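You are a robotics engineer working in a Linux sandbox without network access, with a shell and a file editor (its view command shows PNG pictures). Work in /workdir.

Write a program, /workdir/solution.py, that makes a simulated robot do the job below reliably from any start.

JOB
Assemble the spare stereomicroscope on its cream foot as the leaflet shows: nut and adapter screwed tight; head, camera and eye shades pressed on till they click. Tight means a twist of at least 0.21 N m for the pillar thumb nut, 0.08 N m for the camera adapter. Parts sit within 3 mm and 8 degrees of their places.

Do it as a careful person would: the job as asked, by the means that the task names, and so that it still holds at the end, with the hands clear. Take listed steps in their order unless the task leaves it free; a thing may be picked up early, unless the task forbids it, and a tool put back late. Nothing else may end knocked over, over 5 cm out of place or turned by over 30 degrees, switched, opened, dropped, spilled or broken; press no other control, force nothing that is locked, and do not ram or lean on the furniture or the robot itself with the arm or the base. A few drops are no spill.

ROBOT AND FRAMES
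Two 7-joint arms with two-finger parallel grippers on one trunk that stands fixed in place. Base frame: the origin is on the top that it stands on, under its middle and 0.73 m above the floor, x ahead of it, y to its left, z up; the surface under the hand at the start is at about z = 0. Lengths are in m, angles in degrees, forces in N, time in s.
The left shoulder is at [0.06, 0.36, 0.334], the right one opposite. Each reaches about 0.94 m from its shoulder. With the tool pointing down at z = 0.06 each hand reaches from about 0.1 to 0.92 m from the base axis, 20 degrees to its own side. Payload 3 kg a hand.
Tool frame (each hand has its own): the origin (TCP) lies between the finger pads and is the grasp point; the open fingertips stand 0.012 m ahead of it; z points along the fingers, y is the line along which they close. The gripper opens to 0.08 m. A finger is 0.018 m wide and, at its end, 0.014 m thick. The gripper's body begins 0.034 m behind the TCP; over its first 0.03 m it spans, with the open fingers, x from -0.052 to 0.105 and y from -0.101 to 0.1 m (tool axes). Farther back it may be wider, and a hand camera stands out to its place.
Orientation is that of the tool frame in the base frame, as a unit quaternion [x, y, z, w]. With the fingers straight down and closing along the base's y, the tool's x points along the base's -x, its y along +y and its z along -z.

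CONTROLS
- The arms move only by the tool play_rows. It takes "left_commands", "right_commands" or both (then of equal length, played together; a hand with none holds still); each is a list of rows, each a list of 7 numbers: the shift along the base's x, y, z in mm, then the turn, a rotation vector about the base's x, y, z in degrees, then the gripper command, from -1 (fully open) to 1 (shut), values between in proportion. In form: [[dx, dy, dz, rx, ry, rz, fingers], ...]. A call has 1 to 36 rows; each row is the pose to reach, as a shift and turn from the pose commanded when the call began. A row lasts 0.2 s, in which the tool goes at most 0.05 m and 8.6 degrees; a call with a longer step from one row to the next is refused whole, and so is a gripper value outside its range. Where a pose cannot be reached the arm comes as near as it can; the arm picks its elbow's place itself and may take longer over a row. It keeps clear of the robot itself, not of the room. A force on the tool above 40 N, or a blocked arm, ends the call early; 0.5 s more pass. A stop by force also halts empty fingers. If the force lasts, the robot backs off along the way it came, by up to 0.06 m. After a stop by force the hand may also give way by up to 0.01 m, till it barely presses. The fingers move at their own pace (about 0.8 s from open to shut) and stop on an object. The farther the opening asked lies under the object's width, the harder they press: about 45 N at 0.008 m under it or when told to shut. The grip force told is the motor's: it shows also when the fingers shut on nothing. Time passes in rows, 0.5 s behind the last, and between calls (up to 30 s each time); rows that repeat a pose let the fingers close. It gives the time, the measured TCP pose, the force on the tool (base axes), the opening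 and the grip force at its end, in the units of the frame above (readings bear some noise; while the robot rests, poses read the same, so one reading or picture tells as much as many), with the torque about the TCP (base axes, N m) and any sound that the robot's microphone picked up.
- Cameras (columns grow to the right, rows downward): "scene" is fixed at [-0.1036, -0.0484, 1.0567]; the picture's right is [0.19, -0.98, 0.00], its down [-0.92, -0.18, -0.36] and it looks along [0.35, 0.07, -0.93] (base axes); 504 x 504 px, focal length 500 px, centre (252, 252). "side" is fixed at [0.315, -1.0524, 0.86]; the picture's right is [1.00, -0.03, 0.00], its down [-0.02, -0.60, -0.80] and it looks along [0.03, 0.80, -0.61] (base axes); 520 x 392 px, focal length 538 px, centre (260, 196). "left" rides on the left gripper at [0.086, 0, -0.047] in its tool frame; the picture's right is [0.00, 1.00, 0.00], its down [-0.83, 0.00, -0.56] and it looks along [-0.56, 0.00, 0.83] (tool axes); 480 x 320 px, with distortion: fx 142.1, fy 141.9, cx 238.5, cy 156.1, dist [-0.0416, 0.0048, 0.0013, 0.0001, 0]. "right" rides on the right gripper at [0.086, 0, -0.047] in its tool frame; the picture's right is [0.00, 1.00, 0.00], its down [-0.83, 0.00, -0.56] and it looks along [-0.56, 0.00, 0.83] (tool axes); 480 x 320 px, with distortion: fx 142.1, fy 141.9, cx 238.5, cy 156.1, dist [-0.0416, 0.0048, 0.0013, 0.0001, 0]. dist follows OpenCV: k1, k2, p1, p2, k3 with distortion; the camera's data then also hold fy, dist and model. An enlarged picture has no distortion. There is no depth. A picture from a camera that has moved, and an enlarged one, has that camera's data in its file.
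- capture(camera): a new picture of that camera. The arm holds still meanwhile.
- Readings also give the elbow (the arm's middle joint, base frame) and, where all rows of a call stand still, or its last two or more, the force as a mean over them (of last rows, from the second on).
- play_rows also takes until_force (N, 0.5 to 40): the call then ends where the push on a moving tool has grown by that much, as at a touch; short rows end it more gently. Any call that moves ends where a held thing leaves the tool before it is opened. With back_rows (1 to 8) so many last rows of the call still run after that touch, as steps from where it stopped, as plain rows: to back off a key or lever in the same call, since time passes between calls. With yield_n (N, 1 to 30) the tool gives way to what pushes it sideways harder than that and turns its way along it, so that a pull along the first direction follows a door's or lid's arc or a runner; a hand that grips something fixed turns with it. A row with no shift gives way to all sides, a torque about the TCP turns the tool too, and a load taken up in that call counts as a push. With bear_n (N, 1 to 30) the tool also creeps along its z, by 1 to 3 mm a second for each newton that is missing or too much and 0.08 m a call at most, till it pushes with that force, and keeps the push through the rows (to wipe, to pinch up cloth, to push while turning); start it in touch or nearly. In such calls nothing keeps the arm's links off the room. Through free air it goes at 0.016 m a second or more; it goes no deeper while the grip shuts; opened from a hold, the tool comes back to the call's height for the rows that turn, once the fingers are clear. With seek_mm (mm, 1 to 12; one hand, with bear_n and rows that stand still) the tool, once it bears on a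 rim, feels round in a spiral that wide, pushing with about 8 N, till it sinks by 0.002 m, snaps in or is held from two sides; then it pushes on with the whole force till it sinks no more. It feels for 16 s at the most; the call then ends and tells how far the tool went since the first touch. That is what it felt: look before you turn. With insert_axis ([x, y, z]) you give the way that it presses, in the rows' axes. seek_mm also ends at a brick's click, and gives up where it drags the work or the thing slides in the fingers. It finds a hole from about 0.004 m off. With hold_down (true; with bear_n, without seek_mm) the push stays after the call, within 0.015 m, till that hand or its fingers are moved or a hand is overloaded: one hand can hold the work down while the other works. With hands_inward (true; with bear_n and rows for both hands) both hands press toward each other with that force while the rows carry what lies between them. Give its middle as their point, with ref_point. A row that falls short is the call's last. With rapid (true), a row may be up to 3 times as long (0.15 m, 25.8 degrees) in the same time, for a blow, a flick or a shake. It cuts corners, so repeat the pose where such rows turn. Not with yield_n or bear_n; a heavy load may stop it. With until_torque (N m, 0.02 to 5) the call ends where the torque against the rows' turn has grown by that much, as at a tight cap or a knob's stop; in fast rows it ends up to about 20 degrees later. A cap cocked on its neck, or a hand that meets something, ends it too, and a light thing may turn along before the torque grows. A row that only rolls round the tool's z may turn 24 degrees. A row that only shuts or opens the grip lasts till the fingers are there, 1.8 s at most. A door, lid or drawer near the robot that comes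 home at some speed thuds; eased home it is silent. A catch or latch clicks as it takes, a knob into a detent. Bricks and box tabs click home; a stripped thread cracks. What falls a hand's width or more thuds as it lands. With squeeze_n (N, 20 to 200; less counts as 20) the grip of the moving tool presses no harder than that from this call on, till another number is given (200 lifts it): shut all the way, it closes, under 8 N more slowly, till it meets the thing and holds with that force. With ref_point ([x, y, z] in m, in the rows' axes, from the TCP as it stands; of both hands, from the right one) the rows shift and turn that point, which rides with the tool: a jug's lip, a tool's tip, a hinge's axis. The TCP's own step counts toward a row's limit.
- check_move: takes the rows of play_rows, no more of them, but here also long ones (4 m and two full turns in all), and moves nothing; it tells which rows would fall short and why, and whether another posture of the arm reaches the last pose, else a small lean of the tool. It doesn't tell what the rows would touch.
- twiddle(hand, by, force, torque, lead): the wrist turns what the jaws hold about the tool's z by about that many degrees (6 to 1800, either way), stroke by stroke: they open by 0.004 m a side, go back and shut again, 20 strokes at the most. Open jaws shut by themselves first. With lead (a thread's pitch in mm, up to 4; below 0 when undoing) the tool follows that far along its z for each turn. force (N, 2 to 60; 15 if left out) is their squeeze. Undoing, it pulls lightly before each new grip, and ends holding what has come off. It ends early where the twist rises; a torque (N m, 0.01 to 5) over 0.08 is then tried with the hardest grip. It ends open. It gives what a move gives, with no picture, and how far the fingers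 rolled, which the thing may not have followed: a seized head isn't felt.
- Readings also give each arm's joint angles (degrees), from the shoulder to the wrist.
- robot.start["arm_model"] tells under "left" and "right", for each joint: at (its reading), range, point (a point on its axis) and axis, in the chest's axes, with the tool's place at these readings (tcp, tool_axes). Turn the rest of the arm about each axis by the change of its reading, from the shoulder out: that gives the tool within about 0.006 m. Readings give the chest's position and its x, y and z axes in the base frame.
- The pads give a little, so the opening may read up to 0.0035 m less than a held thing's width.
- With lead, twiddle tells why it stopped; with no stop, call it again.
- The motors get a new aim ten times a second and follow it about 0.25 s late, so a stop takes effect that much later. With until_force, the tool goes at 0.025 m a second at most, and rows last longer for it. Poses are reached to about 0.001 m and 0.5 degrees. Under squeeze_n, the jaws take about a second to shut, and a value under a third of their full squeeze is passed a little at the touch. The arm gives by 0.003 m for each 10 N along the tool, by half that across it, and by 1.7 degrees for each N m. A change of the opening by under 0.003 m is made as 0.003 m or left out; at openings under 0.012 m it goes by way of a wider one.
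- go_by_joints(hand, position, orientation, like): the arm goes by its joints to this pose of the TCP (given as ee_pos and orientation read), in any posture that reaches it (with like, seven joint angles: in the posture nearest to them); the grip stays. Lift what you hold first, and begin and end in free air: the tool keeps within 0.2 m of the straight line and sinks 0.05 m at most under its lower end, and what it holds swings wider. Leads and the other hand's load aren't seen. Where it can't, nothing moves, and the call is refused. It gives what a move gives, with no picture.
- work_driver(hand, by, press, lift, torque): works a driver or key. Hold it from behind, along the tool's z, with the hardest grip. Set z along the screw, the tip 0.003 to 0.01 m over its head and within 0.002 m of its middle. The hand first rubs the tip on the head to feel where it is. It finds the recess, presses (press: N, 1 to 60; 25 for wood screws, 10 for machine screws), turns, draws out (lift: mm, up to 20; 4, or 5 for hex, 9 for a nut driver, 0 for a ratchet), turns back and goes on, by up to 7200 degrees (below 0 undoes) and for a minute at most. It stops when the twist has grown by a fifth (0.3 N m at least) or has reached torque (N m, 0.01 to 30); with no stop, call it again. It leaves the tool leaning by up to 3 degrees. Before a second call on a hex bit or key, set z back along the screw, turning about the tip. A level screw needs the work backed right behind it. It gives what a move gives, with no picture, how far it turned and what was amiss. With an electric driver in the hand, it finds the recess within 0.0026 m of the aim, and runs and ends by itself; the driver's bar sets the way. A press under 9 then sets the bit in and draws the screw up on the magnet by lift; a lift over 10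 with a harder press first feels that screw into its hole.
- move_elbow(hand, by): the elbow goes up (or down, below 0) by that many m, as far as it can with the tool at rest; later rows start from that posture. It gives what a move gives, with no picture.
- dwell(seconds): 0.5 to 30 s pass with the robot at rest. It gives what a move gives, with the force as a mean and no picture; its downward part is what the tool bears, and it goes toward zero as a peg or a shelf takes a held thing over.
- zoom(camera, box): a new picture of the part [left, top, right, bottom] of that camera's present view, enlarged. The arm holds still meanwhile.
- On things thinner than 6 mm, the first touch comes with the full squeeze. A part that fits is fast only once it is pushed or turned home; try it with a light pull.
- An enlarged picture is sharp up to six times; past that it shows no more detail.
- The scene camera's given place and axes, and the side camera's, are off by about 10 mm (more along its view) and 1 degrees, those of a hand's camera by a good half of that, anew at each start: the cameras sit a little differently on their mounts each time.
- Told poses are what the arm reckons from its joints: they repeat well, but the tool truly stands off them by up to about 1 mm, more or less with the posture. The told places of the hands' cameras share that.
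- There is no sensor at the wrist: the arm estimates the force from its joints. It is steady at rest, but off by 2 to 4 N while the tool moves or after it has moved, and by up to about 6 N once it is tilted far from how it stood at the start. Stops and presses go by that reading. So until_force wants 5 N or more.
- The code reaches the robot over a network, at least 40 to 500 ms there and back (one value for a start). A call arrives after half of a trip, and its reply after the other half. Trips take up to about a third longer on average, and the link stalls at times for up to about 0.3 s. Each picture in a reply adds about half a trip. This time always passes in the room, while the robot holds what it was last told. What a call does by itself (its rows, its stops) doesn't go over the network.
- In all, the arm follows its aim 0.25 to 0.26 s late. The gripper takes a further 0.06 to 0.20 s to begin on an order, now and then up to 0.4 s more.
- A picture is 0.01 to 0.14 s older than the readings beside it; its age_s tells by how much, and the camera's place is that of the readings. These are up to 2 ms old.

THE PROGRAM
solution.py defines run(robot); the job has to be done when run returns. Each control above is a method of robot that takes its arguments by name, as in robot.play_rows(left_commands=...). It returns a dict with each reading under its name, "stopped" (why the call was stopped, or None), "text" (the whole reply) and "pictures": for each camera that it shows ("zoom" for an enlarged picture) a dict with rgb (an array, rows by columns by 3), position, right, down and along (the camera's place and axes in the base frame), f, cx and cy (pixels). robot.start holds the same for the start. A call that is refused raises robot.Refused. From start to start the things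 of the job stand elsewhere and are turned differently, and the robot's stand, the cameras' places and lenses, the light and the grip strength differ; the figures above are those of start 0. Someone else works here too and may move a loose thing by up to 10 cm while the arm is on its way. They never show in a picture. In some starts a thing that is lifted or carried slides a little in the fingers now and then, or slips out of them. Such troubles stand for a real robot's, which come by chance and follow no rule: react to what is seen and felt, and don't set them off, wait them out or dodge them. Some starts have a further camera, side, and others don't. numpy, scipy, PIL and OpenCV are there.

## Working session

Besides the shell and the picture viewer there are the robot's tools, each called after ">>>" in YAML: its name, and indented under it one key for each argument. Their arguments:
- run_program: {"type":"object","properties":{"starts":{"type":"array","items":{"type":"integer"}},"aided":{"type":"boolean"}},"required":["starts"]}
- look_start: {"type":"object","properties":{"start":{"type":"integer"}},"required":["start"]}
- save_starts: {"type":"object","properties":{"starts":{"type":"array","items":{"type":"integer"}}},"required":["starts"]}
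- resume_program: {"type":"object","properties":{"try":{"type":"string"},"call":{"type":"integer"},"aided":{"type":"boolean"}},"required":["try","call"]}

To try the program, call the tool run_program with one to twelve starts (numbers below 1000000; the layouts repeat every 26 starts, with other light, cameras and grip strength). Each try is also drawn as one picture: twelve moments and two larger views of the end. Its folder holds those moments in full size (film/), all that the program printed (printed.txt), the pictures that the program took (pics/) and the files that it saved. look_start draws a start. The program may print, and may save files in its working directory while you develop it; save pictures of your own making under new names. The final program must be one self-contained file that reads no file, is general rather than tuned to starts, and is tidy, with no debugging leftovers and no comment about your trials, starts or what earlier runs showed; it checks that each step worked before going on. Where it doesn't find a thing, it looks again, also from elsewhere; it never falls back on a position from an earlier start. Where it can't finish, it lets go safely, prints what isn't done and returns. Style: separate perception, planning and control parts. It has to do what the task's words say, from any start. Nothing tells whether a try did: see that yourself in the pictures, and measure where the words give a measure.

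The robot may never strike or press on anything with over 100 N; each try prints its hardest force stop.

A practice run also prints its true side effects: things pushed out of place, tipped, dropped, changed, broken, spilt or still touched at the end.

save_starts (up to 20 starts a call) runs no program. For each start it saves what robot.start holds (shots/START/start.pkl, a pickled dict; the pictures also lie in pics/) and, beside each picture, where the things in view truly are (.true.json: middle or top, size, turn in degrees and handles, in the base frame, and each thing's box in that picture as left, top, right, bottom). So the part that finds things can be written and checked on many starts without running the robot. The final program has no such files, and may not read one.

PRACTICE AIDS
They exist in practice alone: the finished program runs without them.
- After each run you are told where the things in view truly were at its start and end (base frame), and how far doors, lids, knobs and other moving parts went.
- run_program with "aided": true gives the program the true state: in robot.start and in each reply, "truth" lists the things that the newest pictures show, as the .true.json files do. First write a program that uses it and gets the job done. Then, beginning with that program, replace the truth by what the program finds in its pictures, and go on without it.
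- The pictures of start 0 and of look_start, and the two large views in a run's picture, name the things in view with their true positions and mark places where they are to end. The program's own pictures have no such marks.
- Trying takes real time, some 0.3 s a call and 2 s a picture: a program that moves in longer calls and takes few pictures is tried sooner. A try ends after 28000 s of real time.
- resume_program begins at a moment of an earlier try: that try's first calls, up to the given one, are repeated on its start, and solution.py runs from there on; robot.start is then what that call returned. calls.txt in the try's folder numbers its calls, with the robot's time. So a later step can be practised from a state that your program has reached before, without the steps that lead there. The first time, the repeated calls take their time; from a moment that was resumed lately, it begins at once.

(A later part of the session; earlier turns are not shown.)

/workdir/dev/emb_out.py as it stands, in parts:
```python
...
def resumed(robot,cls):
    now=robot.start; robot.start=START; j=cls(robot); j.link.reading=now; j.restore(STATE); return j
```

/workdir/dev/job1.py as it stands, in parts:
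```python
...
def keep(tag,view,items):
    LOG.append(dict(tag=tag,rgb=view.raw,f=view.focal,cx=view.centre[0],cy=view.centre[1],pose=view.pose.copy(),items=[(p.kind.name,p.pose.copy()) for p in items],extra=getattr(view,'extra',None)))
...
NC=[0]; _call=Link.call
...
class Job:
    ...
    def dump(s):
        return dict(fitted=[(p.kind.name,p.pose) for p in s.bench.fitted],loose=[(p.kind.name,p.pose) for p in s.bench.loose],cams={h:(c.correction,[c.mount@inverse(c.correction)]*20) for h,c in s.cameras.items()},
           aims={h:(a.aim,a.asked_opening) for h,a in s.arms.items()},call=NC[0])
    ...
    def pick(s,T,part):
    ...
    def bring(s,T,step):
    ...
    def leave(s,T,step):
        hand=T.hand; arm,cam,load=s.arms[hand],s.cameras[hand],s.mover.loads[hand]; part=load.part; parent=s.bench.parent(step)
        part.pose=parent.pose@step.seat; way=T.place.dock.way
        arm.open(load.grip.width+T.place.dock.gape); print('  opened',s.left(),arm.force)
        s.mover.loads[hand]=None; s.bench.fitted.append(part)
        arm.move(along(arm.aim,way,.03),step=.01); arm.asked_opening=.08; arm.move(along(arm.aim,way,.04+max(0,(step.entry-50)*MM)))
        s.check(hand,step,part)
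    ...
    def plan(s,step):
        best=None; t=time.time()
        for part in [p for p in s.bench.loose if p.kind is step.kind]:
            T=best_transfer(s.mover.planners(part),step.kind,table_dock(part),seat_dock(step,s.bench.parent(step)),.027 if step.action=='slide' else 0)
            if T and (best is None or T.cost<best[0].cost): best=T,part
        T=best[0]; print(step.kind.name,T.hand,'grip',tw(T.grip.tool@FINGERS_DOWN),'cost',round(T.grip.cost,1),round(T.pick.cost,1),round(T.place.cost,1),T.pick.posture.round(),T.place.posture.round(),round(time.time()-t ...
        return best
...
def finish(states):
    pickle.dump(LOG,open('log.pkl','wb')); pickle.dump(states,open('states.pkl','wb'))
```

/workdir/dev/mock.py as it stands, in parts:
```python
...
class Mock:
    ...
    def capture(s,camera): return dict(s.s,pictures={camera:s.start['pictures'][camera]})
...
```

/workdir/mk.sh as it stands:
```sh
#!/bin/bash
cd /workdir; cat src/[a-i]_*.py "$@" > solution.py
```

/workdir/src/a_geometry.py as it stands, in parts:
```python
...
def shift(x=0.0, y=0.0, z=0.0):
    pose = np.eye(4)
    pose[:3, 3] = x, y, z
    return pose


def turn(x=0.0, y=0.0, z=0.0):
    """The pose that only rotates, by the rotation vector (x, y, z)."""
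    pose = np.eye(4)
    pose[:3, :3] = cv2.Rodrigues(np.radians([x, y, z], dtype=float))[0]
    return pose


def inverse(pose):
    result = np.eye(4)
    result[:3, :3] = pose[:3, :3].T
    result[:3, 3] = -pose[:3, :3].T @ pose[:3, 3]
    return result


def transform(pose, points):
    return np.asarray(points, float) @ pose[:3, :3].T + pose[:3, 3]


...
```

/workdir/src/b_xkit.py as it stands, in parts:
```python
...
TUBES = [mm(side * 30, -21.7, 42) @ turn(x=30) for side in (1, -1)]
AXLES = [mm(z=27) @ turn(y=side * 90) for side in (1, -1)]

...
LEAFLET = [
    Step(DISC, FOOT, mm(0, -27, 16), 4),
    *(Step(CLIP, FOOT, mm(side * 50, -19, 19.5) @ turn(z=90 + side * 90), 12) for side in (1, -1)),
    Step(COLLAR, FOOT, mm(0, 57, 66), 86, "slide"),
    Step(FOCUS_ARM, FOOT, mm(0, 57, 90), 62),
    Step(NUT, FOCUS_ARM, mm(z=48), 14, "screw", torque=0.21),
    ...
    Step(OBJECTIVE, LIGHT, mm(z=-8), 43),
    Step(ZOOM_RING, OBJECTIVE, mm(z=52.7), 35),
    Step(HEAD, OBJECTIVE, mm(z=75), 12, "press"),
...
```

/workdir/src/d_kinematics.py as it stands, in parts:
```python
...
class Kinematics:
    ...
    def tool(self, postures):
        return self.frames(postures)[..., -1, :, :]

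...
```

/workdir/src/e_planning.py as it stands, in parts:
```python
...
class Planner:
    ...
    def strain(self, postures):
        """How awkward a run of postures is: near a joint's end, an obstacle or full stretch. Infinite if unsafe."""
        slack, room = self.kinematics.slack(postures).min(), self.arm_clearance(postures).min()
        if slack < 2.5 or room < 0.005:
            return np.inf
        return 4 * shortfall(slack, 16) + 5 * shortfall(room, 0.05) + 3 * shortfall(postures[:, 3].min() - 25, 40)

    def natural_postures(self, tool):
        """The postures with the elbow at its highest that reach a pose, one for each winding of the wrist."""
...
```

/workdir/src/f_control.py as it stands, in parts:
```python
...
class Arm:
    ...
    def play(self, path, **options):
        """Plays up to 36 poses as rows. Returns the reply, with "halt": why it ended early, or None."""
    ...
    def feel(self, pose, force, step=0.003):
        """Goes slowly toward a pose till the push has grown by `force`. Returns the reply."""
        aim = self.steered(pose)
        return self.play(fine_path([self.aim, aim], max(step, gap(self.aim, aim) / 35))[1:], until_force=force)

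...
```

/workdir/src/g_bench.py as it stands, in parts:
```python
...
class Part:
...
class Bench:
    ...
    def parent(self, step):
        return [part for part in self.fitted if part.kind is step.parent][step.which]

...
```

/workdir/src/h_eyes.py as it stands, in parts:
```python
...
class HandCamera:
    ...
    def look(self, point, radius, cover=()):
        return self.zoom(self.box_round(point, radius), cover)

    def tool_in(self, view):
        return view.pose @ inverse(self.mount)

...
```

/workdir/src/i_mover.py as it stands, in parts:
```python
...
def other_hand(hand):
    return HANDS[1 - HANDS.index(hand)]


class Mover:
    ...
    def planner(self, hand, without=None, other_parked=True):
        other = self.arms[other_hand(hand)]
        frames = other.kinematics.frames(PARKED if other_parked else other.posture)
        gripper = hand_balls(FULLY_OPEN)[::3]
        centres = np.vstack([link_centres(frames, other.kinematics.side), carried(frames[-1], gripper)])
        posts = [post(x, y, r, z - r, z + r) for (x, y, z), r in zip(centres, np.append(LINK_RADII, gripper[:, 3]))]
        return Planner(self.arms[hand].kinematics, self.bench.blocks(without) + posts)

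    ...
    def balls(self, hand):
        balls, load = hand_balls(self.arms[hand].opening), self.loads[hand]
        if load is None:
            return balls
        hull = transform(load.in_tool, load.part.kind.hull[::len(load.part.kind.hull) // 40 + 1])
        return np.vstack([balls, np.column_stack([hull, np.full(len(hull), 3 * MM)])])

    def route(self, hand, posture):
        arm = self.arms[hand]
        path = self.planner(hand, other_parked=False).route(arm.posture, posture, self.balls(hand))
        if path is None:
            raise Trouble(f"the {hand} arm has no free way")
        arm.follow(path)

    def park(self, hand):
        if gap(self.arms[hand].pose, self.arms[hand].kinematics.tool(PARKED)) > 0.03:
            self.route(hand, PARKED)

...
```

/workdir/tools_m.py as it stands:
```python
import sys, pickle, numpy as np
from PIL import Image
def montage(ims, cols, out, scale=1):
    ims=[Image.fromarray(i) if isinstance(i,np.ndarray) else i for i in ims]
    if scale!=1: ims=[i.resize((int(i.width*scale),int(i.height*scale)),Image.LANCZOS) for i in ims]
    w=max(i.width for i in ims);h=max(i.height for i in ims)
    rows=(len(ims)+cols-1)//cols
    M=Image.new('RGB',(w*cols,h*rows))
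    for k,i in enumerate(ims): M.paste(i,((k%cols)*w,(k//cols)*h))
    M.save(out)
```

>>> resume_program:
  try: "012_start0"
  call: 203
  aided: true

```text
start 0: the program ran to its end; ended at 635 s after 109 calls; force stops 0; side effects: none; picture: runs/016_start0/film.png
truly, at the start (base frame, m): microscope foot middle [0.371, 0.078, 0.076], turned -73.0 degrees; stage disc middle [0.323, 0.276, 0.005], turned 160.0 degrees; stage clip middle [0.454, 0.213, 0.009], turned 159.0 degrees; stage clip middle [0.402, 0.358, 0.009], turned -118.0 degrees; stop collar middle [0.403, 0.27, 0.012], turned -174.0 degrees; focus arm middle [0.448, 0.479, 0.024], turned -96.0 degrees; blue focus wheel middle [0.335, 0.396, 0.01], turned 88.0 degrees; blue focus wheel middle [0.258, 0.377, 0.01], turned 79.0 degrees; yellow-banded light ring middle [0.198, -0.097, 0.018], turned 168.0 degrees; zoom objective middle [0.211, -0.288, 0.044], turned 174.0 degrees; ribbed zoom ring middle [0.323, -0.235, 0.01], turned -22.0 degrees; eyepiece middle [0.196, 0.0, 0.025], turned 167.0 degrees; eyepiece middle [0.431, -0.185, 0.025], turned -43.0 degrees; pillar thumb nut middle [0.227, 0.194, 0.01], turned 163.0 degrees; binocular head middle [0.295, -0.129, 0.035], turned -80.0 degrees; camera adapter middle [0.12, -0.105, 0.015], turned 119.0 degrees
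truly, at the end (base frame, m): microscope foot middle [0.374, 0.076, 0.076], turned -75.0 degrees; stage disc middle [0.348, 0.069, 0.021], turned -170.0 degrees; stage clip middle [0.347, 0.107, 0.029], turned -75.0 degrees; stage clip middle [0.365, 0.036, 0.029], turned 105.0 degrees; stop collar middle [0.429, 0.091, 0.078], turned -75.0 degrees; focus arm middle [0.383, 0.078, 0.114], turned -75.0 degrees; blue focus wheel middle [0.47, -0.07, 0.01], turned -93.0 degrees; blue focus wheel middle [0.394, 0.084, 0.039], turned -54.0 degrees; yellow-banded light ring middle [0.348, 0.069, 0.12], turned -178.0 degrees; zoom objective middle [0.348, 0.069, 0.138], turned 113.0 degrees; ribbed zoom ring middle [0.348, 0.069, 0.158], turned 83.0 degrees; eyepiece middle [0.196, 0.0, 0.025], turned 167.0 degrees; eyepiece middle [0.431, -0.185, 0.025], turned -43.0 degrees; pillar thumb nut middle [0.429, 0.091, 0.147], turned 82.0 degrees; binocular head middle [0.295, -0.129, 0.035], turned -80.0 degrees; camera adapter middle [0.12, -0.105, 0.015], turned 119.0 degrees
: the force on the tool changed by as much as was asked; the  {}
  felt True [ 0.7  0.4 -0.8  0.   0.1  0.2] [1.1 1.1 0.6]
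  opened [ 0.7  0.4 -0.8  0.   0.1  0.2] [0.7 1.5 0.4]
  CHECK [ 0.9 -0.  -1.4 -0.3 -0.2  0. ] 0.68
== step 9 call 270
zoom objective left grip [ 0.  0. 77.  0. 30.  0.] cost 1.5 0.8 0.0 [72. 41. -2. 81. 26. 78. 45.] [ 60.  -3.  -9. 129. -13.  82. -19.] 0.2 s
  look1 [-1.5  0.1 -0.1 -0.   0.   0. ] 0.66
  look2 [ 0.9 -0.1 -0.4  0.   0.  -0. ] 0.53 lag [ 0.5 -0.5  0.5 -0.3 -0.  -0.1]
  lag [-0.2 -0.3 -0.6 -0.2 -0.2 -0.1]
  down False [ 0.2 -0.1  0.8  0.4  0.2  0.2] [0.1 1.  0.8]
  closed 0.0418 0.043000000000000003 44.8 [-0.   0.1 -0.3  0.   0.   0. ] [0.3 1.2 0.9]
  in hand loose [-0.8 -0.3 -0.1 -0.   0.5 -0. ] 0.72 tight [-0.5 -0.3 -0.2 -0.   0.3 -0. ] 0.76
  parent1 [-0.1 -0.5 -0.  -0.  -0.  -0. ] 0.74
  in hand loose [-0.9 -0.4 -0.1  0.1  0.4  0.1] 0.67 tight [-0.7 -0.4 -0.2  0.   0.4  0. ] 0.67
  parent2 [ 0.1 -0.  -0.1 -0.  -0.  -0. ] 0.74
  at 9 [-0.2 -0.4 51.7 -0.2 -0.1 -0.1] [ 1.6  2.  -1.5]
  at 4 [ 0.3  0.1 46.5  0.4 -0.1  0. ] [ 1.9  0.9 -1.6]
      # 286 play_rows stopped in row 26 (left hand): the force on the tool changed by as much as was asked; the  {}
  felt True [-0.4  0.3 -0.2 -0.1 -0.  -0.1] [ 0.8  1.4 -2.1]
  opened [-0.4  0.4 -0.1 -0.1 -0.  -0.1] [0.9 1.4 0.6]
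  CHECK [-0.3  0.2 -1.3 -0.1  0.4 -0. ] 0.79
== step 10 call 291
zoom ring left grip [ 0.  0. 18.  0.  0.  0.] cost 0.0 0.7 0.4 [ 66.  33.  -0. 104.   0.  42. -39.] [ 44. -18.   1. 150.   0.  49.  45.] 0.1 s
  look1 [-0.9  1.  -0.3  0.  -0.   0. ] 0.65
  look2 [ 0.3 -0.1 -0.8  0.1  0.   0. ] 0.55 lag [-0.7 -0.4  0.4 -0.4 -0.2 -0.2]
  lag [ 0.8  0.   0.2  0.3 -0.1 -0.2]
  down False [-0.2 -0.  -0.2 -0.   0.1  0.2] [1.5 1.9 0. ]
  closed 0.0551 0.0555 44.3 [-0.  -0.1 -0.1  0.   0.   0. ] [1.5 1.8 0.1]
  in hand loose [ 0.4 -0.3  0.2 -0.  -0.1 -0. ] 0.7 tight [ 0.4 -0.3  0.2 -0.  -0.1 -0. ] 0.69
  parent1 [ 0.3  0.9 -1.2 -0.   0.  -0. ] 0.67
  in hand loose [ 0.2 -0.3  0.4  0.   0.1 -0. ] 0.54 tight [ 0.2 -0.3  0.4  0.   0.1 -0. ] 0.53
  parent2 [-0.   0.2 -0.3  0.   0.  -0. ] 0.68
  at 9 [ 0.4  0.4 44.4  0.2 -0.2 -0. ] [-0.4  0.7  0.5]
  at 4 [-0.   0.2 38.9 -0.3  0.2 -0. ] [ 1.5  0.4 -0.8]
      # 307 play_rows stopped in row 21 (left hand): the force on the tool changed by as much as was asked; the  {}
  felt True [ 0.1 -0.2  2.   0.2 -0.2 -0. ] [0.  0.7 0.8]
  opened [ 0.1 -0.2  1.9  0.2 -0.2 -0. ] [0.2 0.9 0.5]
  CHECK [ 0.  -0.3  1.8  0.2 -0.2 -0. ] 0.68
```

```bash
cd /workdir && head -62 runs/016*/printed.txt | cut -c1-200; python dev/show.py 16 all :14 4
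```

```text
== step 6 call 203
focus wheel right grip [  0.   0.  18.   0. -15.   0.] cost 0.8 0.1 0.0 [ 67.  56.   2.  67.  10.  45. -43.] [-14.  35.  36. 129.  77.  58.  25.] 0.9 s
  look1 [-1.4  1.4 -0.1  0.   0.   0. ] 0.7
  look2 [-0.1  0.4 -0.7 -0.   0.  -0. ] 0.42 lag [-0.2  0.5 -0.3  0.   0.1  0.1]
  lag [ 0.2 -0.8 -0.  -0.   0.1 -0.4]
  down False [0.2 1.1 0.5 0.2 0.1 0.1] [-0.6 -0.6  0.8]
  closed 0.0371 0.037 44.7 [-0.  -0.1 -0.2  0.   0.   0.1] [-0.5 -0.6  0.9]
  in hand loose [-0.2  1.1  0.4  0.   0.  -0. ] 0.72 tight [-0.1  1.1  0.4  0.   0.  -0. ] 0.72
  parent1 [ 0.6  0.1  0.3 -0.1  0.1 -0.4] 0.72
  in hand loose [ 0.   1.2  0.3  0.1  0.2 -0. ] 0.73 tight [ 0.1  1.2  0.3  0.   0.2 -0. ] 0.72
  parent2 [ 0.1  0.1  0.1 -0.   0.1  0.1] 0.59
  at 9 [-0.  -0.5 23.6 -0.1  0.2 -0. ] [-2.9 -2.9  0.3]
  at 4 [ 0.2  0.8 19.  -0.1 -0.4 -0.1] [-3.3 -2.6 -0.5]
      # 220 play_rows stopped in row 7 (right hand): the force on the tool changed by as much as was asked; the  {}
  felt True [-0.   0.4 13.7 -0.  -0.3  0.3] [-2.8 -2.4  0.1]
      # 222 play_rows stopped in row 5 (right hand): the force on the tool changed by as much as was asked; the  {}
  felt True [-0.2  0.8 13.3 -0.   0.1  0.2] [-3.4 -2.1  0.1]
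  opened [-0.1 -0.1 13.4 -0.   0.1  0.2] [-2.7 -2.6  0.2]
  CHECK [-2.6 -2.2 -0.  -0.  -0.1  0. ] 0.09
== step 7 call 226
focus wheel left grip [ 0.  0. 18.  0. 45.  0.] cost 2.2 0.2 0.2 [  2.  -3.  -5. 162.  -3.  66.  -1.] [ -9.  26.   5. 137.  56.  86. -85.] 0.5 s
  look1 [-0.9 -0.  -0.2  0.   0.   0. ] 0.9
  look2 [-0.  -0.2 -0.6 -0.  -0.   0. ] 0.77 lag [ 1.7 -1.1 -0.4 -0.3  0.   0. ]
  lag [ 0.   0.5  0.1 -0.1  0.  -0.4]
  down False [-0.2 -0.2 -0.   0.1 -0.1  0.4] [ 1.2 -0.9  2.4]
  closed 0.0368 0.037 45.3 [-0.1  0.  -0.1  0.   0.   0. ] [ 1.1 -0.9  2.3]
  in hand loose [-0.3 -0.1 -0.4 -0.1 -0.7 -0.1] 0.87 tight [-0.3 -0.1 -0.4  0.  -0.5  0. ] 0.87
  parent1 [ 5.5 -1.3 -0.   0.  -0.  -0.1] 0.44
  in hand loose [-0.2 -0.1 -0.4  0.1 -0.2  0.1] 0.78 tight [-0.2 -0.1 -0.4  0.  -0.2  0. ] 0.77
  parent2 [-0.6  0.1  0.2  0.1 -0.  -0.1] 0.42
  at 9 [-0.3 -0.2 24.1  0.2 -0.2  0.1] [-0.5 -2.   0.3]
  at 4 [ 0.1  0.5 19.4 -0.4  0.1  0.1] [-1.1  0.1  0. ]
      # 243 play_rows stopped in row 3 (left hand): the force on the tool changed by as much as was asked; the c {}
  felt True [ 0.1  0.5 19.  -0.   0.2  0.1] [-0.6 -2.4  0.4]
      # 245 play_rows stopped in row 6 (left hand): the force on the tool changed by as much as was asked; the c {}
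  felt True [ 1.6  1.5 14.5  0.4 -0.  -0.1] [ 1.8 -0.6 -0.1]
  opened [-0.1 -0.3 13.8 -0.1 -0.3  0. ] [ 0.1 -1.5  0.8]
  CHECK [-2.6  1.7  0.3  0.  -0.1 -0. ] 0.15
== step 8 call 249
light ring left grip [ 0.  0. 35.  0.  0.  0.] cost 0.0 0.3 0.0 [ 69.   8.   4. 142.  -1.  30.  29.] [ 45. -13.   1. 152.  -0.  41.  17.] 0.0 s
  look1 [-0.7  0.3 -0.   0.   0.   0. ] 0.56
  look2 [ 0.1 -0.2 -1.   0.2  0.1  0. ] 0.52 lag [ 0.6 -0.6 -0.9 -0.5 -0.2 -0.3]
  lag [-0.5 -0.3 -0.4  0.2 -0.3  0.3]
  down False [ 0.  -0.   0.2 -0.1  0.3  0.1] [-0.2  0.7  1.4]
  closed 0.0583 0.0585 43.9 [ 0.1 -0.1 -0.1  0.   0.   0. ] [-0.2  0.5  1.6]
  in hand loose [-0.2 -0.1 -0.4  0.4  0.1  0. ] 0.43 tight [-0.2 -0.  -0.4  0.1  0.1  0. ] 0.44
  parent1 [-1.1  2.1 -0.2 -0.   0.  -1.5] 0.55
  in hand loose [-0.2 -0.1 -0.4  0.3  0.3  0. ] 0.4 tight [-0.2 -0.  -0.3  0.1  0.2  0. ] 0.4
  parent2 [ 0.   0.1 -0.2  0.  -0.   0.1] 0.55
  at 9 [-0.   0.6 30.5  0.1 -0.1 -0.4] [-0.6  0.7  0. ]
  at 4 [-0.3 -0.8 26.1 -0.2  0.3  0.2] [0.8 0.9 0.5]
      # 265 play_rows stopped in row 16 (left hand): the force on the tool changed by as much as was asked; the  {}
  felt True [ 0.7  0.4 -0.8  0.   0.1  0.2] [1.1 1.1 0.6]
  opened [ 0.7  0.4 -0.8  0.   0.1  0.2] [0.7 1.5 0.4]
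  CHECK [ 0.9 -0.  -1.4 -0.3 -0.2  0. ] 0.68
== step 9 call 270
zoom objective left grip [ 0.  0. 77.  0. 30.  0.] cost 1.5 0.8 0.0 [72. 41. -2. 81. 26. 78. 45.] [ 60.  -3.  -9. 129. -13.  82. -19.] 0.2 s
  look1 [-1.5  0.1 -0.1 -0.   0.   0. ] 0.66
  look2 [ 0.9 -0.1 -0.4  0.   0.  -0. ] 0.53 lag [ 0.5 -0.5  0.5 -0.3 -0.  -0.1]
  lag [-0.2 -0.3 -0.6 -0.2 -0.2 -0.1]
  down False [ 0.2 -0.1  0.8  0.4  0.2  0.2] [0.1 1.  0.8]
  closed 0.0418 0.043000000000000003 44.8 [-0.   0.1 -0.3  0.   0.   0. ] [0.3 1.2 0.9]
40 14
```

View /workdir/m.png

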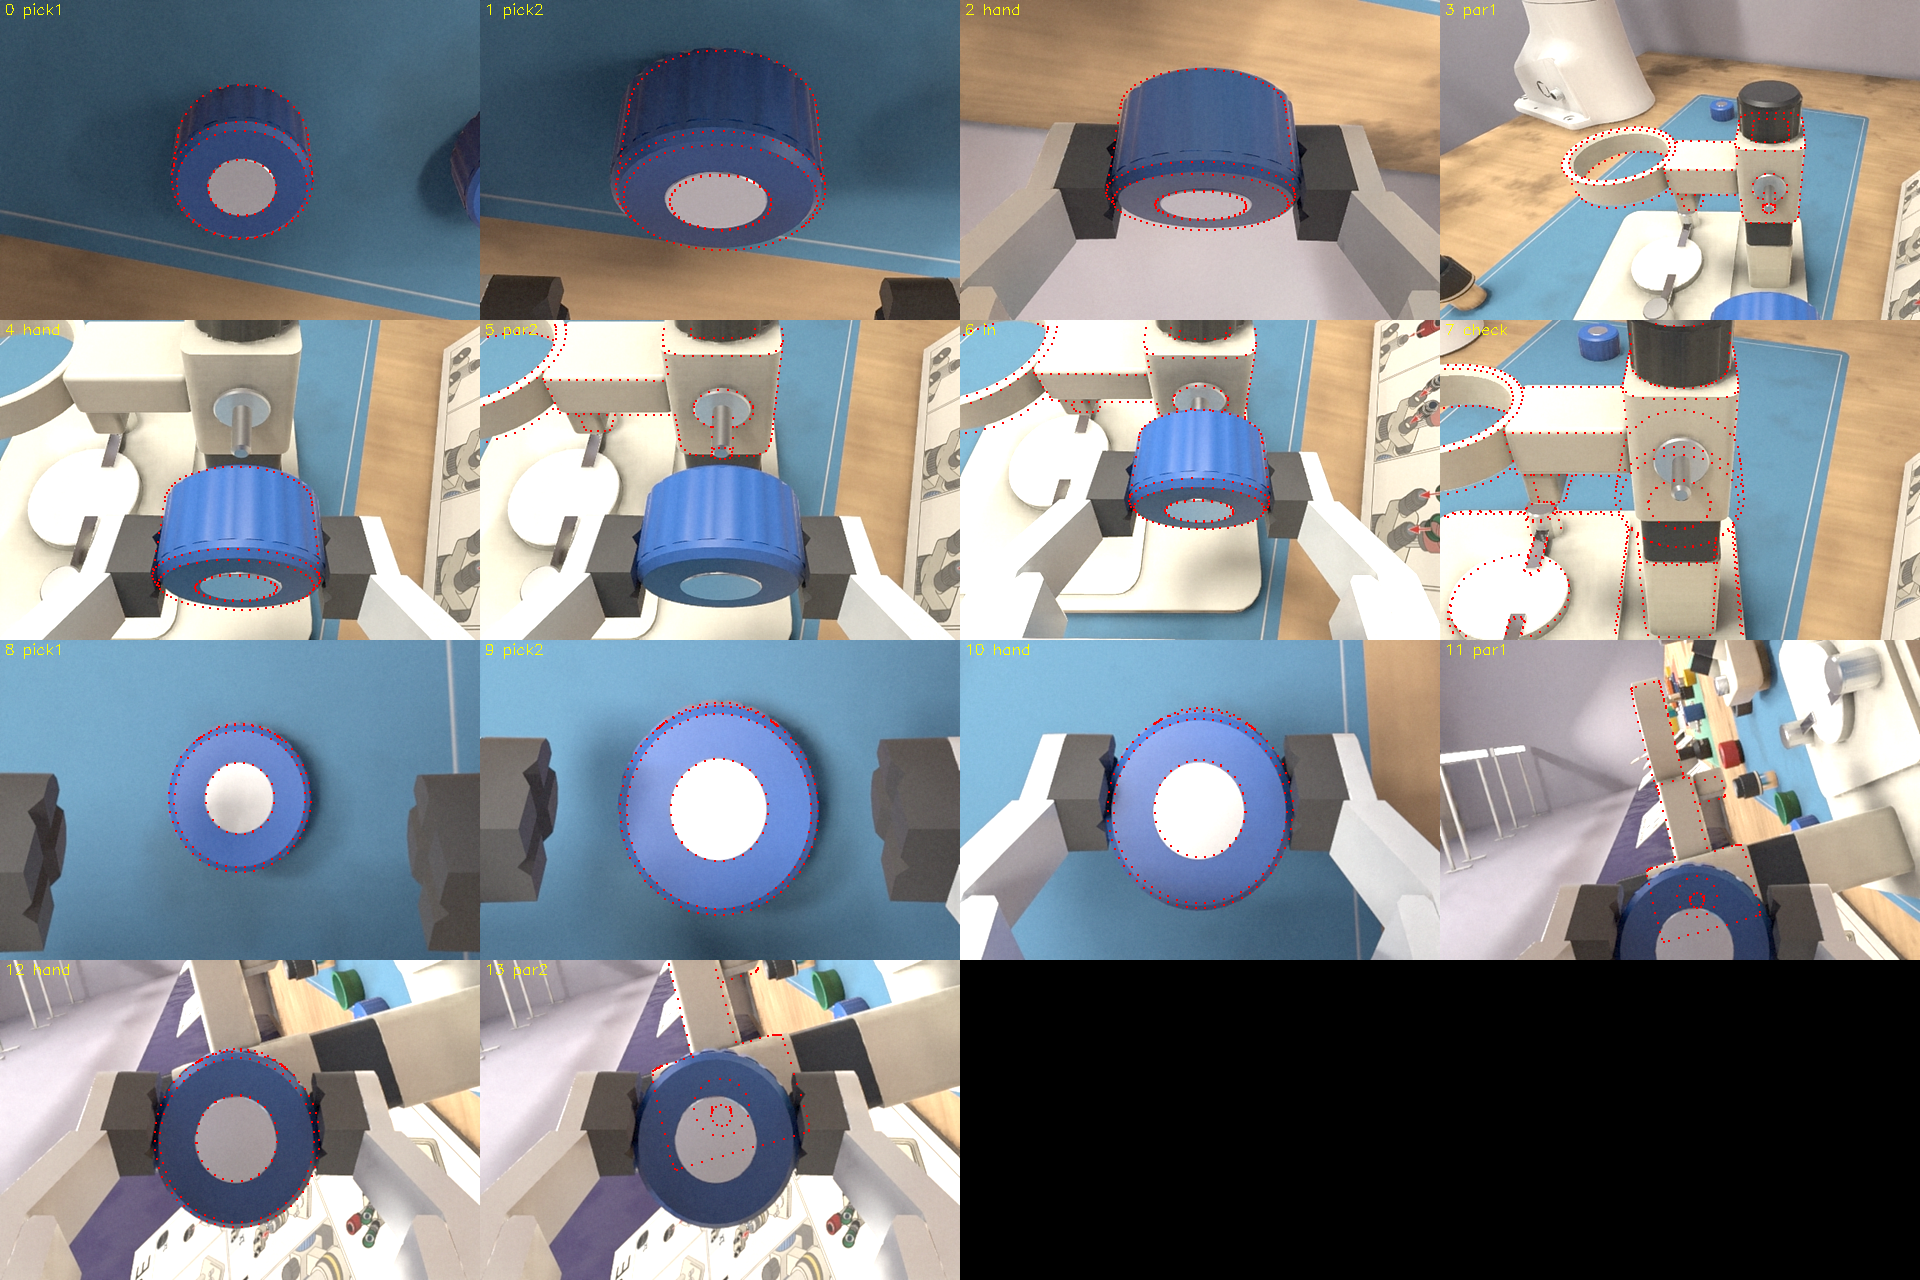

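```bash
cd /workdir && cat >> dev/job1.py <<'E'
def goto(j,hand,poses):
    pl=j.mover.planner(hand,other_parked=False); opts=[]
    for pose in poses:
        opts+=[(pl.strain(q[None])+np.abs(q-j.arms[hand].posture).max()/200,q) for q in pl.natural_postures(pose)]
    for c,q in sorted(opts,key=lambda o:o[0])[:6]:
        if c<9 and pl.route(j.arms[hand].posture,q,j.mover.balls(hand)): j.mover.route(hand,q); return True
    print('no way',hand,len(opts)); return False
def inspect(j,hand):
    """shows the held part's underside to the other hand's camera"""
    load=j.mover.loads[hand]; o=other_hand(hand); sg=1 if hand=='left' else -1
    goto(j,hand,[shift(.45,0,.40)@turn(x=-sg*75)@turn(z=a)@inverse(load.in_tool) for a in range(0,360,20)])
    P=j.arms[hand].pose@load.in_tool; cam=j.cameras[o]
    for t in (0,30):
        goto(j,o,[P@turn(z=a)@turn(x=t)@shift(z=-.17)@inverse(cam.mount) for a in range(0,360,15)])
        v=cam.look(P[:3,3],load.part.kind.radius); v.extra=('under',); keep('under',v,[Part(load.part.kind,P)])
    j.mover.park(o)
def tr(robot,*names):
    NC[0]+=1; r=robot.capture(camera='scene'); print('   truth',[(t['name'][:12],t['centre'],t['yaw'],t['size']) for t in r['truth'] if any(n in t['name'] for n in names)])
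E
cat > dev/exp1.py <<'E'
def run(robot):
    j=resumed(robot,Job); states={}
    try:
        i=6; step=LEAFLET[i]
        T,part=j.plan(step); j.pick(T,part); inspect(j,T.hand); j.bring(T,step); arm=j.arms[T.hand]; cam=j.cameras[T.hand]
        keep('axle',cam.look(transform(j.bench.parent(step).pose@step.seat,(0,0,.012)),.01),[j.bench.parent(step)])
        load=j.mover.loads[T.hand]
        states[0]=dict(j.dump(),load=(T.hand,load.in_tool,load.grip.width,T.place.choice))
        r=arm.feel(j.tool(-4),6,.002); print('  felt',bool(r['halt']),j.left(),arm.force); tr(robot,'foot','wheel')
        r=arm.play([arm.aim]*2,bear_n=8,seek_mm=3,insert_axis=list(-T.place.dock.way)); print(r['text'][-600:]); print(j.left()); tr(robot,'foot','wheel')
        keep('in',cam.look(transform(arm.pose@load.in_tool,part.kind.centre),part.kind.radius+.02),[Part(part.kind,arm.pose@load.in_tool),j.bench.parent(step)])
    finally: finish(states)
E
./mk.sh dev/job1.py dev/emb_out.py dev/exp1.py
```

```text
(no output)
```

>>> resume_program:
  try: "012_start0"
  call: 203
  aided: true

```text
start 0: the program ran to its end; ended at 531 s after 28 calls; force stops 0; side effects: ms knob0 is still touched; picture: runs/017_start0/film.png
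truly, at the start (base frame, m): microscope foot middle [0.371, 0.078, 0.076], turned -73.0 degrees; stage disc middle [0.323, 0.276, 0.005], turned 160.0 degrees; stage clip middle [0.454, 0.213, 0.009], turned 159.0 degrees; stage clip middle [0.402, 0.358, 0.009], turned -118.0 degrees; stop collar middle [0.403, 0.27, 0.012], turned -174.0 degrees; focus arm middle [0.448, 0.479, 0.024], turned -96.0 degrees; blue focus wheel middle [0.335, 0.396, 0.01], turned 88.0 degrees; blue focus wheel middle [0.258, 0.377, 0.01], turned 79.0 degrees; yellow-banded light ring middle [0.198, -0.097, 0.018], turned 168.0 degrees; zoom objective middle [0.211, -0.288, 0.044], turned 174.0 degrees; ribbed zoom ring middle [0.323, -0.235, 0.01], turned -22.0 degrees; eyepiece middle [0.196, 0.0, 0.025], turned 167.0 degrees; eyepiece middle [0.431, -0.185, 0.025], turned -43.0 degrees; pillar thumb nut middle [0.227, 0.194, 0.01], turned 163.0 degrees; binocular head middle [0.295, -0.129, 0.035], turned -80.0 degrees; camera adapter middle [0.12, -0.105, 0.015], turned 119.0 degrees
truly, at the end (base frame, m): microscope foot middle [0.371, 0.078, 0.076], turned -73.0 degrees; stage disc middle [0.345, 0.07, 0.021], turned -168.0 degrees; stage clip middle [0.343, 0.108, 0.029], turned -73.0 degrees; stage clip middle [0.363, 0.038, 0.029], turned 107.0 degrees; stop collar middle [0.425, 0.095, 0.078], turned -73.0 degrees; focus arm middle [0.38, 0.08, 0.114], turned -73.0 degrees; blue focus wheel middle [0.435, 0.063, 0.116], turned -165.0 degrees; blue focus wheel middle [0.258, 0.377, 0.01], turned 79.0 degrees; yellow-banded light ring middle [0.198, -0.097, 0.018], turned 168.0 degrees; zoom objective middle [0.211, -0.288, 0.044], turned 174.0 degrees; ribbed zoom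 ring middle [0.323, -0.235, 0.01], turned -22.0 degrees; eyepiece middle [0.196, 0.0, 0.025], turned 167.0 degrees; eyepiece middle [0.431, -0.185, 0.025], turned -43.0 degrees; pillar thumb nut middle [0.426, 0.094, 0.147], turned 84.0 degrees; binocular head middle [0.295, -0.129, 0.035], turned -80.0 degrees; camera adapter middle [0.12, -0.105, 0.015], turned 119.0 degrees
focus wheel right grip [  0.   0.  18.   0. -15.   0.] cost 0.8 0.1 0.0 [ 67.  56.   2.  67.  10.  45. -43.] [-14.  35.  36. 129.  77.  58.  25.] 0.9 s
  look1 [-1.4  1.4 -0.1  0.   0.   0. ] 0.7
  look2 [-0.1  0.4 -0.7 -0.   0.  -0. ] 0.42 lag [-0.2  0.5 -0.3  0.   0.1  0.1]
  lag [-0.1  0.1  0.5 -0.   0.1 -0.4]
  down False [ 0.3 -0.3  0.8  0.   0.1  0.1] [-0.2 -0.8  1.3]
  closed 0.0371 0.037 44.7 [-0.6 -0.7 -0.9  0.2  0.  -0. ] [-0.2 -1.6  1.9]
  in hand loose [ 0.2 -0.1  1.2 -0.1 -0.   0. ] 0.72 tight [ 0.3 -0.1  1.1 -0.1  0.   0. ] 0.71
  parent1 [ 0.5  0.2  0.2 -0.1  0.1 -0.4] 0.73
  in hand loose [ 0.4 -0.1  1.1 -0.1  0.1  0. ] 0.72 tight [ 0.5 -0.1  1.1 -0.1  0.1  0. ] 0.75
  parent2 [-0.6 -0.2 -0.2 -0.1  0.1  0.2] 0.59
  at 9 [-0.2 -0.2 23.4 -0.1  0.4 -0.2] [-3.5 -3.2 -0.4]
  at 4 [-0.1  0.6 19.3  0.5 -0.2 -0.2] [-3.2 -1.9  0. ]
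      # 227 play_rows stopped in row 6 (right hand): the force on the tool changed by as much as was asked; the  {}
  felt True [ 1.   0.2 13.6  0.1 -0.2  0. ] [-3.7 -4.2 -2.2]
   truth [('microscope f', [0.371, 0.078, 0.076], -73.0, [0.144, 0.174, 0.152]), ('blue focus w', [0.44, 0.049, 0.117], -164.0, [0.037, 0.037, 0.02]), ('blue focus w', [0.258, 0.377, 0.01], 79.0, [0.037, 0.037, 0.02])]
      # 229 play_rows stopped in row 2 (right hand): it sank and bears again, or is held from two sides; the com {'the right tool went since the first touch': [-0.0047, 0.0142, -0.0014]}
.1]
right_mean force: [-3.2, -8.04, -1.47]
right_wrist_torque: [0.38, -0.12, -0.55]
right_width: 0.0371
right_gripper_force: 45.2
right_joint angles: [14.4, 31.5, 17.1, 126.5, 92.9, 63.3, 23.0]
right_elbow: [0.2791, -0.279, 0.562]
right joints allow a turn about the tool's z of: [90.0, -230.0]
the right tool went since the first touch: [-0.0047, 0.0142, -0.0014]
chest position: [0.0, -0.0002, 0.3339]
chest axes: [[1.0, 0.0001, 0.0], [-0.0001, 1.0, 0.0], [0.0, 0.0, 1.0]]
stopped in row 2 (right hand): it sank and bears again, or is held from two sides; the commanded pose is now the measured one
[ 2.3 -0.4 -1.5  0.4 -0.1  0.2]
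   truth [('microscope f', [0.371, 0.078, 0.076], -73.0, [0.144, 0.174, 0.152]), ('blue focus w', [0.435, 0.063, 0.116], -165.0, [0.037, 0.037, 0.02]), ('blue focus w', [0.258, 0.377, 0.01], 79.0, [0.037, 0.037, 0.02])]
```

```bash
cd /workdir && python dev/show.py 17 under,axle,in : 2 1.6
```

```text
10 4
```

View /workdir/m.png

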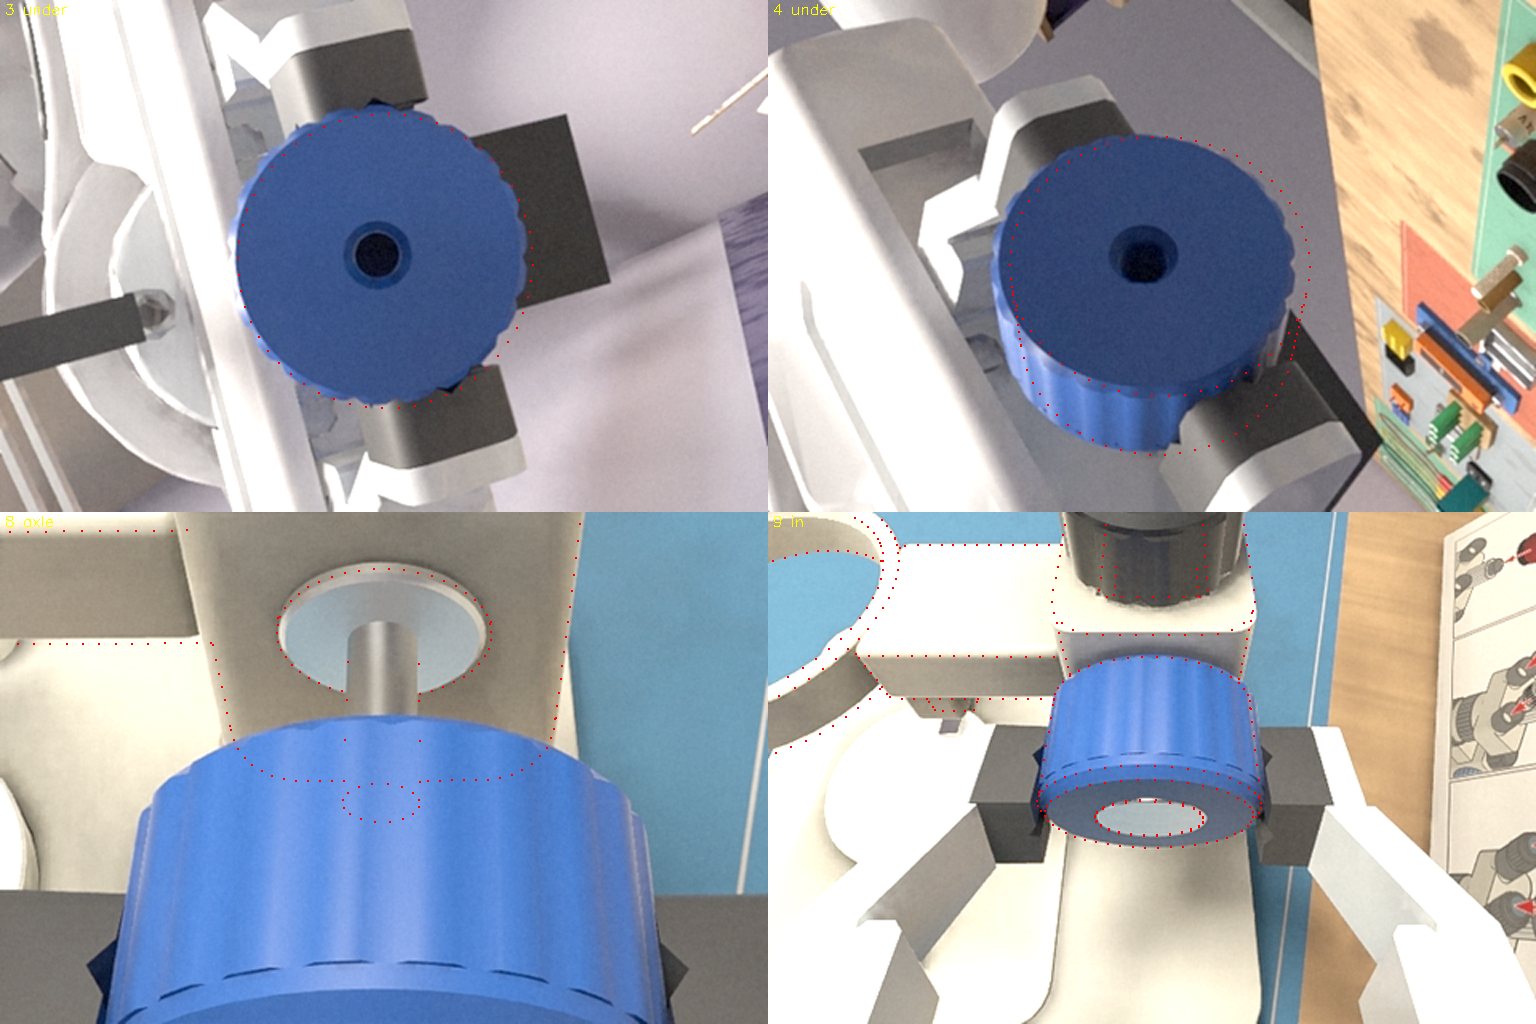

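```bash
cd /workdir && sed -i 's/AXLES = \[mm(z=27)/AXLES = [mm(z=26)/; s/Step(ZOOM_RING, OBJECTIVE, mm(z=52.7), 35)/Step(ZOOM_RING, OBJECTIVE, mm(z=54), 34)/' src/b_xkit.py && cat >> dev/job1.py <<'E'
def peek(j,T,step,tag='in'):
    arm=j.arms[T.hand]; load=j.mover.loads[T.hand]; P=arm.pose@load.in_tool
    v=j.cameras[T.hand].look(transform(P,load.part.kind.centre),load.part.kind.radius+.02); v.extra=(T.hand,j.cameras[T.hand].tool_in(v),arm.opening); keep(tag,v,[Part(load.part.kind,P),j.bench.parent(step)])
def insert(j,T,step):
    arm=j.arms[T.hand]
    r=arm.feel(j.tool(-4),7,.002); print('  felt',bool(r['halt']),j.left(),arm.force)
    if j.left()[2]>2.5:
        r=arm.play([arm.aim]*2,bear_n=8,seek_mm=3,insert_axis=list(-T.place.dock.way)); print('  sought',j.left(),arm.force)
E
cat > dev/exp1.py <<'E'
def run(robot):
    j=resumed(robot,Job); states={}
    try:
        for i in range(6,11):
            states[i]=j.dump(); print('== step',i,'call',NC[0]); step=LEAFLET[i]
            T,part=j.plan(step); j.pick(T,part); j.bring(T,step); insert(j,T,step); j.leave(T,step)
        i=11; states[i]=j.dump(); print('== step',i,'call',NC[0]); step=LEAFLET[i]
        T,part=j.plan(step); j.pick(T,part); inspect(j,T.hand); j.bring(T,step); arm=j.arms[T.hand]
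        r=arm.feel(j.tool(-8),6,.002); print('  felt',bool(r['halt']),j.left(),arm.force); peek(j,T,step); tr(robot,'head','objective')
        for F in (10,14,18,24,30):
            r=arm.feel(j.tool(-14),F,.002); print('  felt',F,bool(r['halt']),j.left(),arm.force); tr(robot,'head','objective')
        peek(j,T,step); j.leave(T,step); states[12]=j.dump()
    finally: finish(states)
E
./mk.sh dev/job1.py dev/emb_out.py dev/exp1.py
```

```text
(no output)
```

>>> resume_program:
  try: "012_start0"
  call: 203
  aided: true

```text
start 0: the program crashed; ended at 511 s after 11 calls; force stops 1, the hardest at 40 N; side effects: ms knob0 is still touched; picture: runs/018_start0/film.png
truly, at the start (base frame, m): microscope foot middle [0.371, 0.078, 0.076], turned -73.0 degrees; stage disc middle [0.323, 0.276, 0.005], turned 160.0 degrees; stage clip middle [0.454, 0.213, 0.009], turned 159.0 degrees; stage clip middle [0.402, 0.358, 0.009], turned -118.0 degrees; stop collar middle [0.403, 0.27, 0.012], turned -174.0 degrees; focus arm middle [0.448, 0.479, 0.024], turned -96.0 degrees; blue focus wheel middle [0.335, 0.396, 0.01], turned 88.0 degrees; blue focus wheel middle [0.258, 0.377, 0.01], turned 79.0 degrees; yellow-banded light ring middle [0.198, -0.097, 0.018], turned 168.0 degrees; zoom objective middle [0.211, -0.288, 0.044], turned 174.0 degrees; ribbed zoom ring middle [0.323, -0.235, 0.01], turned -22.0 degrees; eyepiece middle [0.196, 0.0, 0.025], turned 167.0 degrees; eyepiece middle [0.431, -0.185, 0.025], turned -43.0 degrees; pillar thumb nut middle [0.227, 0.194, 0.01], turned 163.0 degrees; binocular head middle [0.295, -0.129, 0.035], turned -80.0 degrees; camera adapter middle [0.12, -0.105, 0.015], turned 119.0 degrees
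truly, at the end (base frame, m): microscope foot middle [0.371, 0.078, 0.076], turned -73.0 degrees; stage disc middle [0.345, 0.07, 0.021], turned -168.0 degrees; stage clip middle [0.343, 0.108, 0.029], turned -73.0 degrees; stage clip middle [0.363, 0.038, 0.029], turned 107.0 degrees; stop collar middle [0.425, 0.094, 0.078], turned -73.0 degrees; focus arm middle [0.38, 0.08, 0.114], turned -73.0 degrees; blue focus wheel middle [0.459, -0.011, 0.125], turned -161.0 degrees; blue focus wheel middle [0.258, 0.377, 0.01], turned 79.0 degrees; yellow-banded light ring middle [0.198, -0.097, 0.018], turned 168.0 degrees; zoom objective middle [0.211, -0.288, 0.044], turned 174.0 degrees; ribbed zoom ring middle [0.323, -0.235, 0.01], turned -22.0 degrees; eyepiece middle [0.196, 0.0, 0.025], turned 167.0 degrees; eyepiece middle [0.431, -0.185, 0.025], turned -43.0 degrees; pillar thumb nut middle [0.426, 0.094, 0.147], turned 84.0 degrees; binocular head middle [0.295, -0.129, 0.035], turned -80.0 degrees; camera adapter middle [0.12, -0.105, 0.015], turned 119.0 degrees
== step 6 call 203
focus wheel right grip [  0.   0.  18.   0. -15.   0.] cost 0.8 0.1 0.1 [ 67.  56.   2.  67.  10.  45. -43.] [ 20.  32.   0. 124.  81.  80.  55.] 0.9 s
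  look1 [-1.   1.  -0.1 -0.   0.   0. ] 0.7
  look2 [-0.   0.5 -0.9 -0.  -0.   0. ] 0.49 lag [-0.2  0.2 -0.7  0.2 -0.1  0.1]
  lag [ 0.3 -0.2  0.8  0.2 -0.1  0.1]
  down False [-0.3  0.2 -0.8  0.  -0.  -0.5] [-0.6 -0.9  0.1]
  closed 0.0371 0.037 45.2 [ 0.2 -0.1  0.3  0.   0.   0. ] [-0.8 -1.1  0. ]
  in hand loose [-1.   0.4 -0.3 -0.1 -0.1  0. ] 0.73 tight [-0.8  0.3 -0.5 -0.1  0.   0. ] 0.72
      # 214 play_rows stopped in row 30 (right hand): the force on the tool passed its limit at 40 N (the readin {'stops so far': '1, the hardest at 40 N'}
Traceback (most recent call last):
  File "solution.py", line 1367, in run
    T,part=j.plan(step); j.pick(T,part); j.bring(T,step); insert(j,T,step); j.leave(T,step)
                                         ~~~~~~~^^^^^^^^
  File "solution.py", line 1292, in bring
    s.mover.travel(hand,T.place.posture)
    ~~~~~~~~~~~~~~^^^^^^^^^^^^^^^^^^^^^^
  File "solution.py", line 1199, in travel
    self.route(hand, posture)
    ~~~~~~~~~~^^^^^^^^^^^^^^^
  File "solution.py", line 1191, in route
    arm.follow(path)
    ~~~~~~~~~~^^^^^^
  File "solution.py", line 892, in follow
    raise Trouble(f"the {self.hand} arm was held up: {halt}")
<run_path>.Trouble: the right arm was held up: stopped in row 30 (right hand): the force on the tool passed its limit at 40 N (the readings are from after the stop); the commanded pose is now the measured one
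```

```bash
cd /workdir && grep -E "==|felt|sought|CHECK|#|grip" runs/018*/printed.txt | head -36| cut -c1-200; python dev/show.py 18 under,in,check -6: 3 1.3
```

```text
== step 6 call 203
focus wheel right grip [  0.   0.  18.   0. -15.   0.] cost 0.8 0.1 0.1 [ 67.  56.   2.  67.  10.  45. -43.] [ 20.  32.   0. 124.  81.  80.  55.] 0.9 s
      # 214 play_rows stopped in row 30 (right hand): the force on the tool passed its limit at 40 N (the readin {'stops so far': '1, the hardest at 40 N'}
3 0Traceback (most recent call last):
  File "/workdir/dev/show.py", line 20, in <module>
    print(len(L),len(sel)); montage([overlay(e,sc) for e in sel[:24]],cols,'m.png')
                            ~~~~~~~^^^^^^^^^^^^^^^^^^^^^^^^^^^^^^^^^^^^^^^^^^^^^^^^
  File "/workdir/tools_m.py", line 6, in montage
    w=max(i.width for i in ims);h=max(i.height for i in ims)
ValueError: max() iterable argument is empty
```

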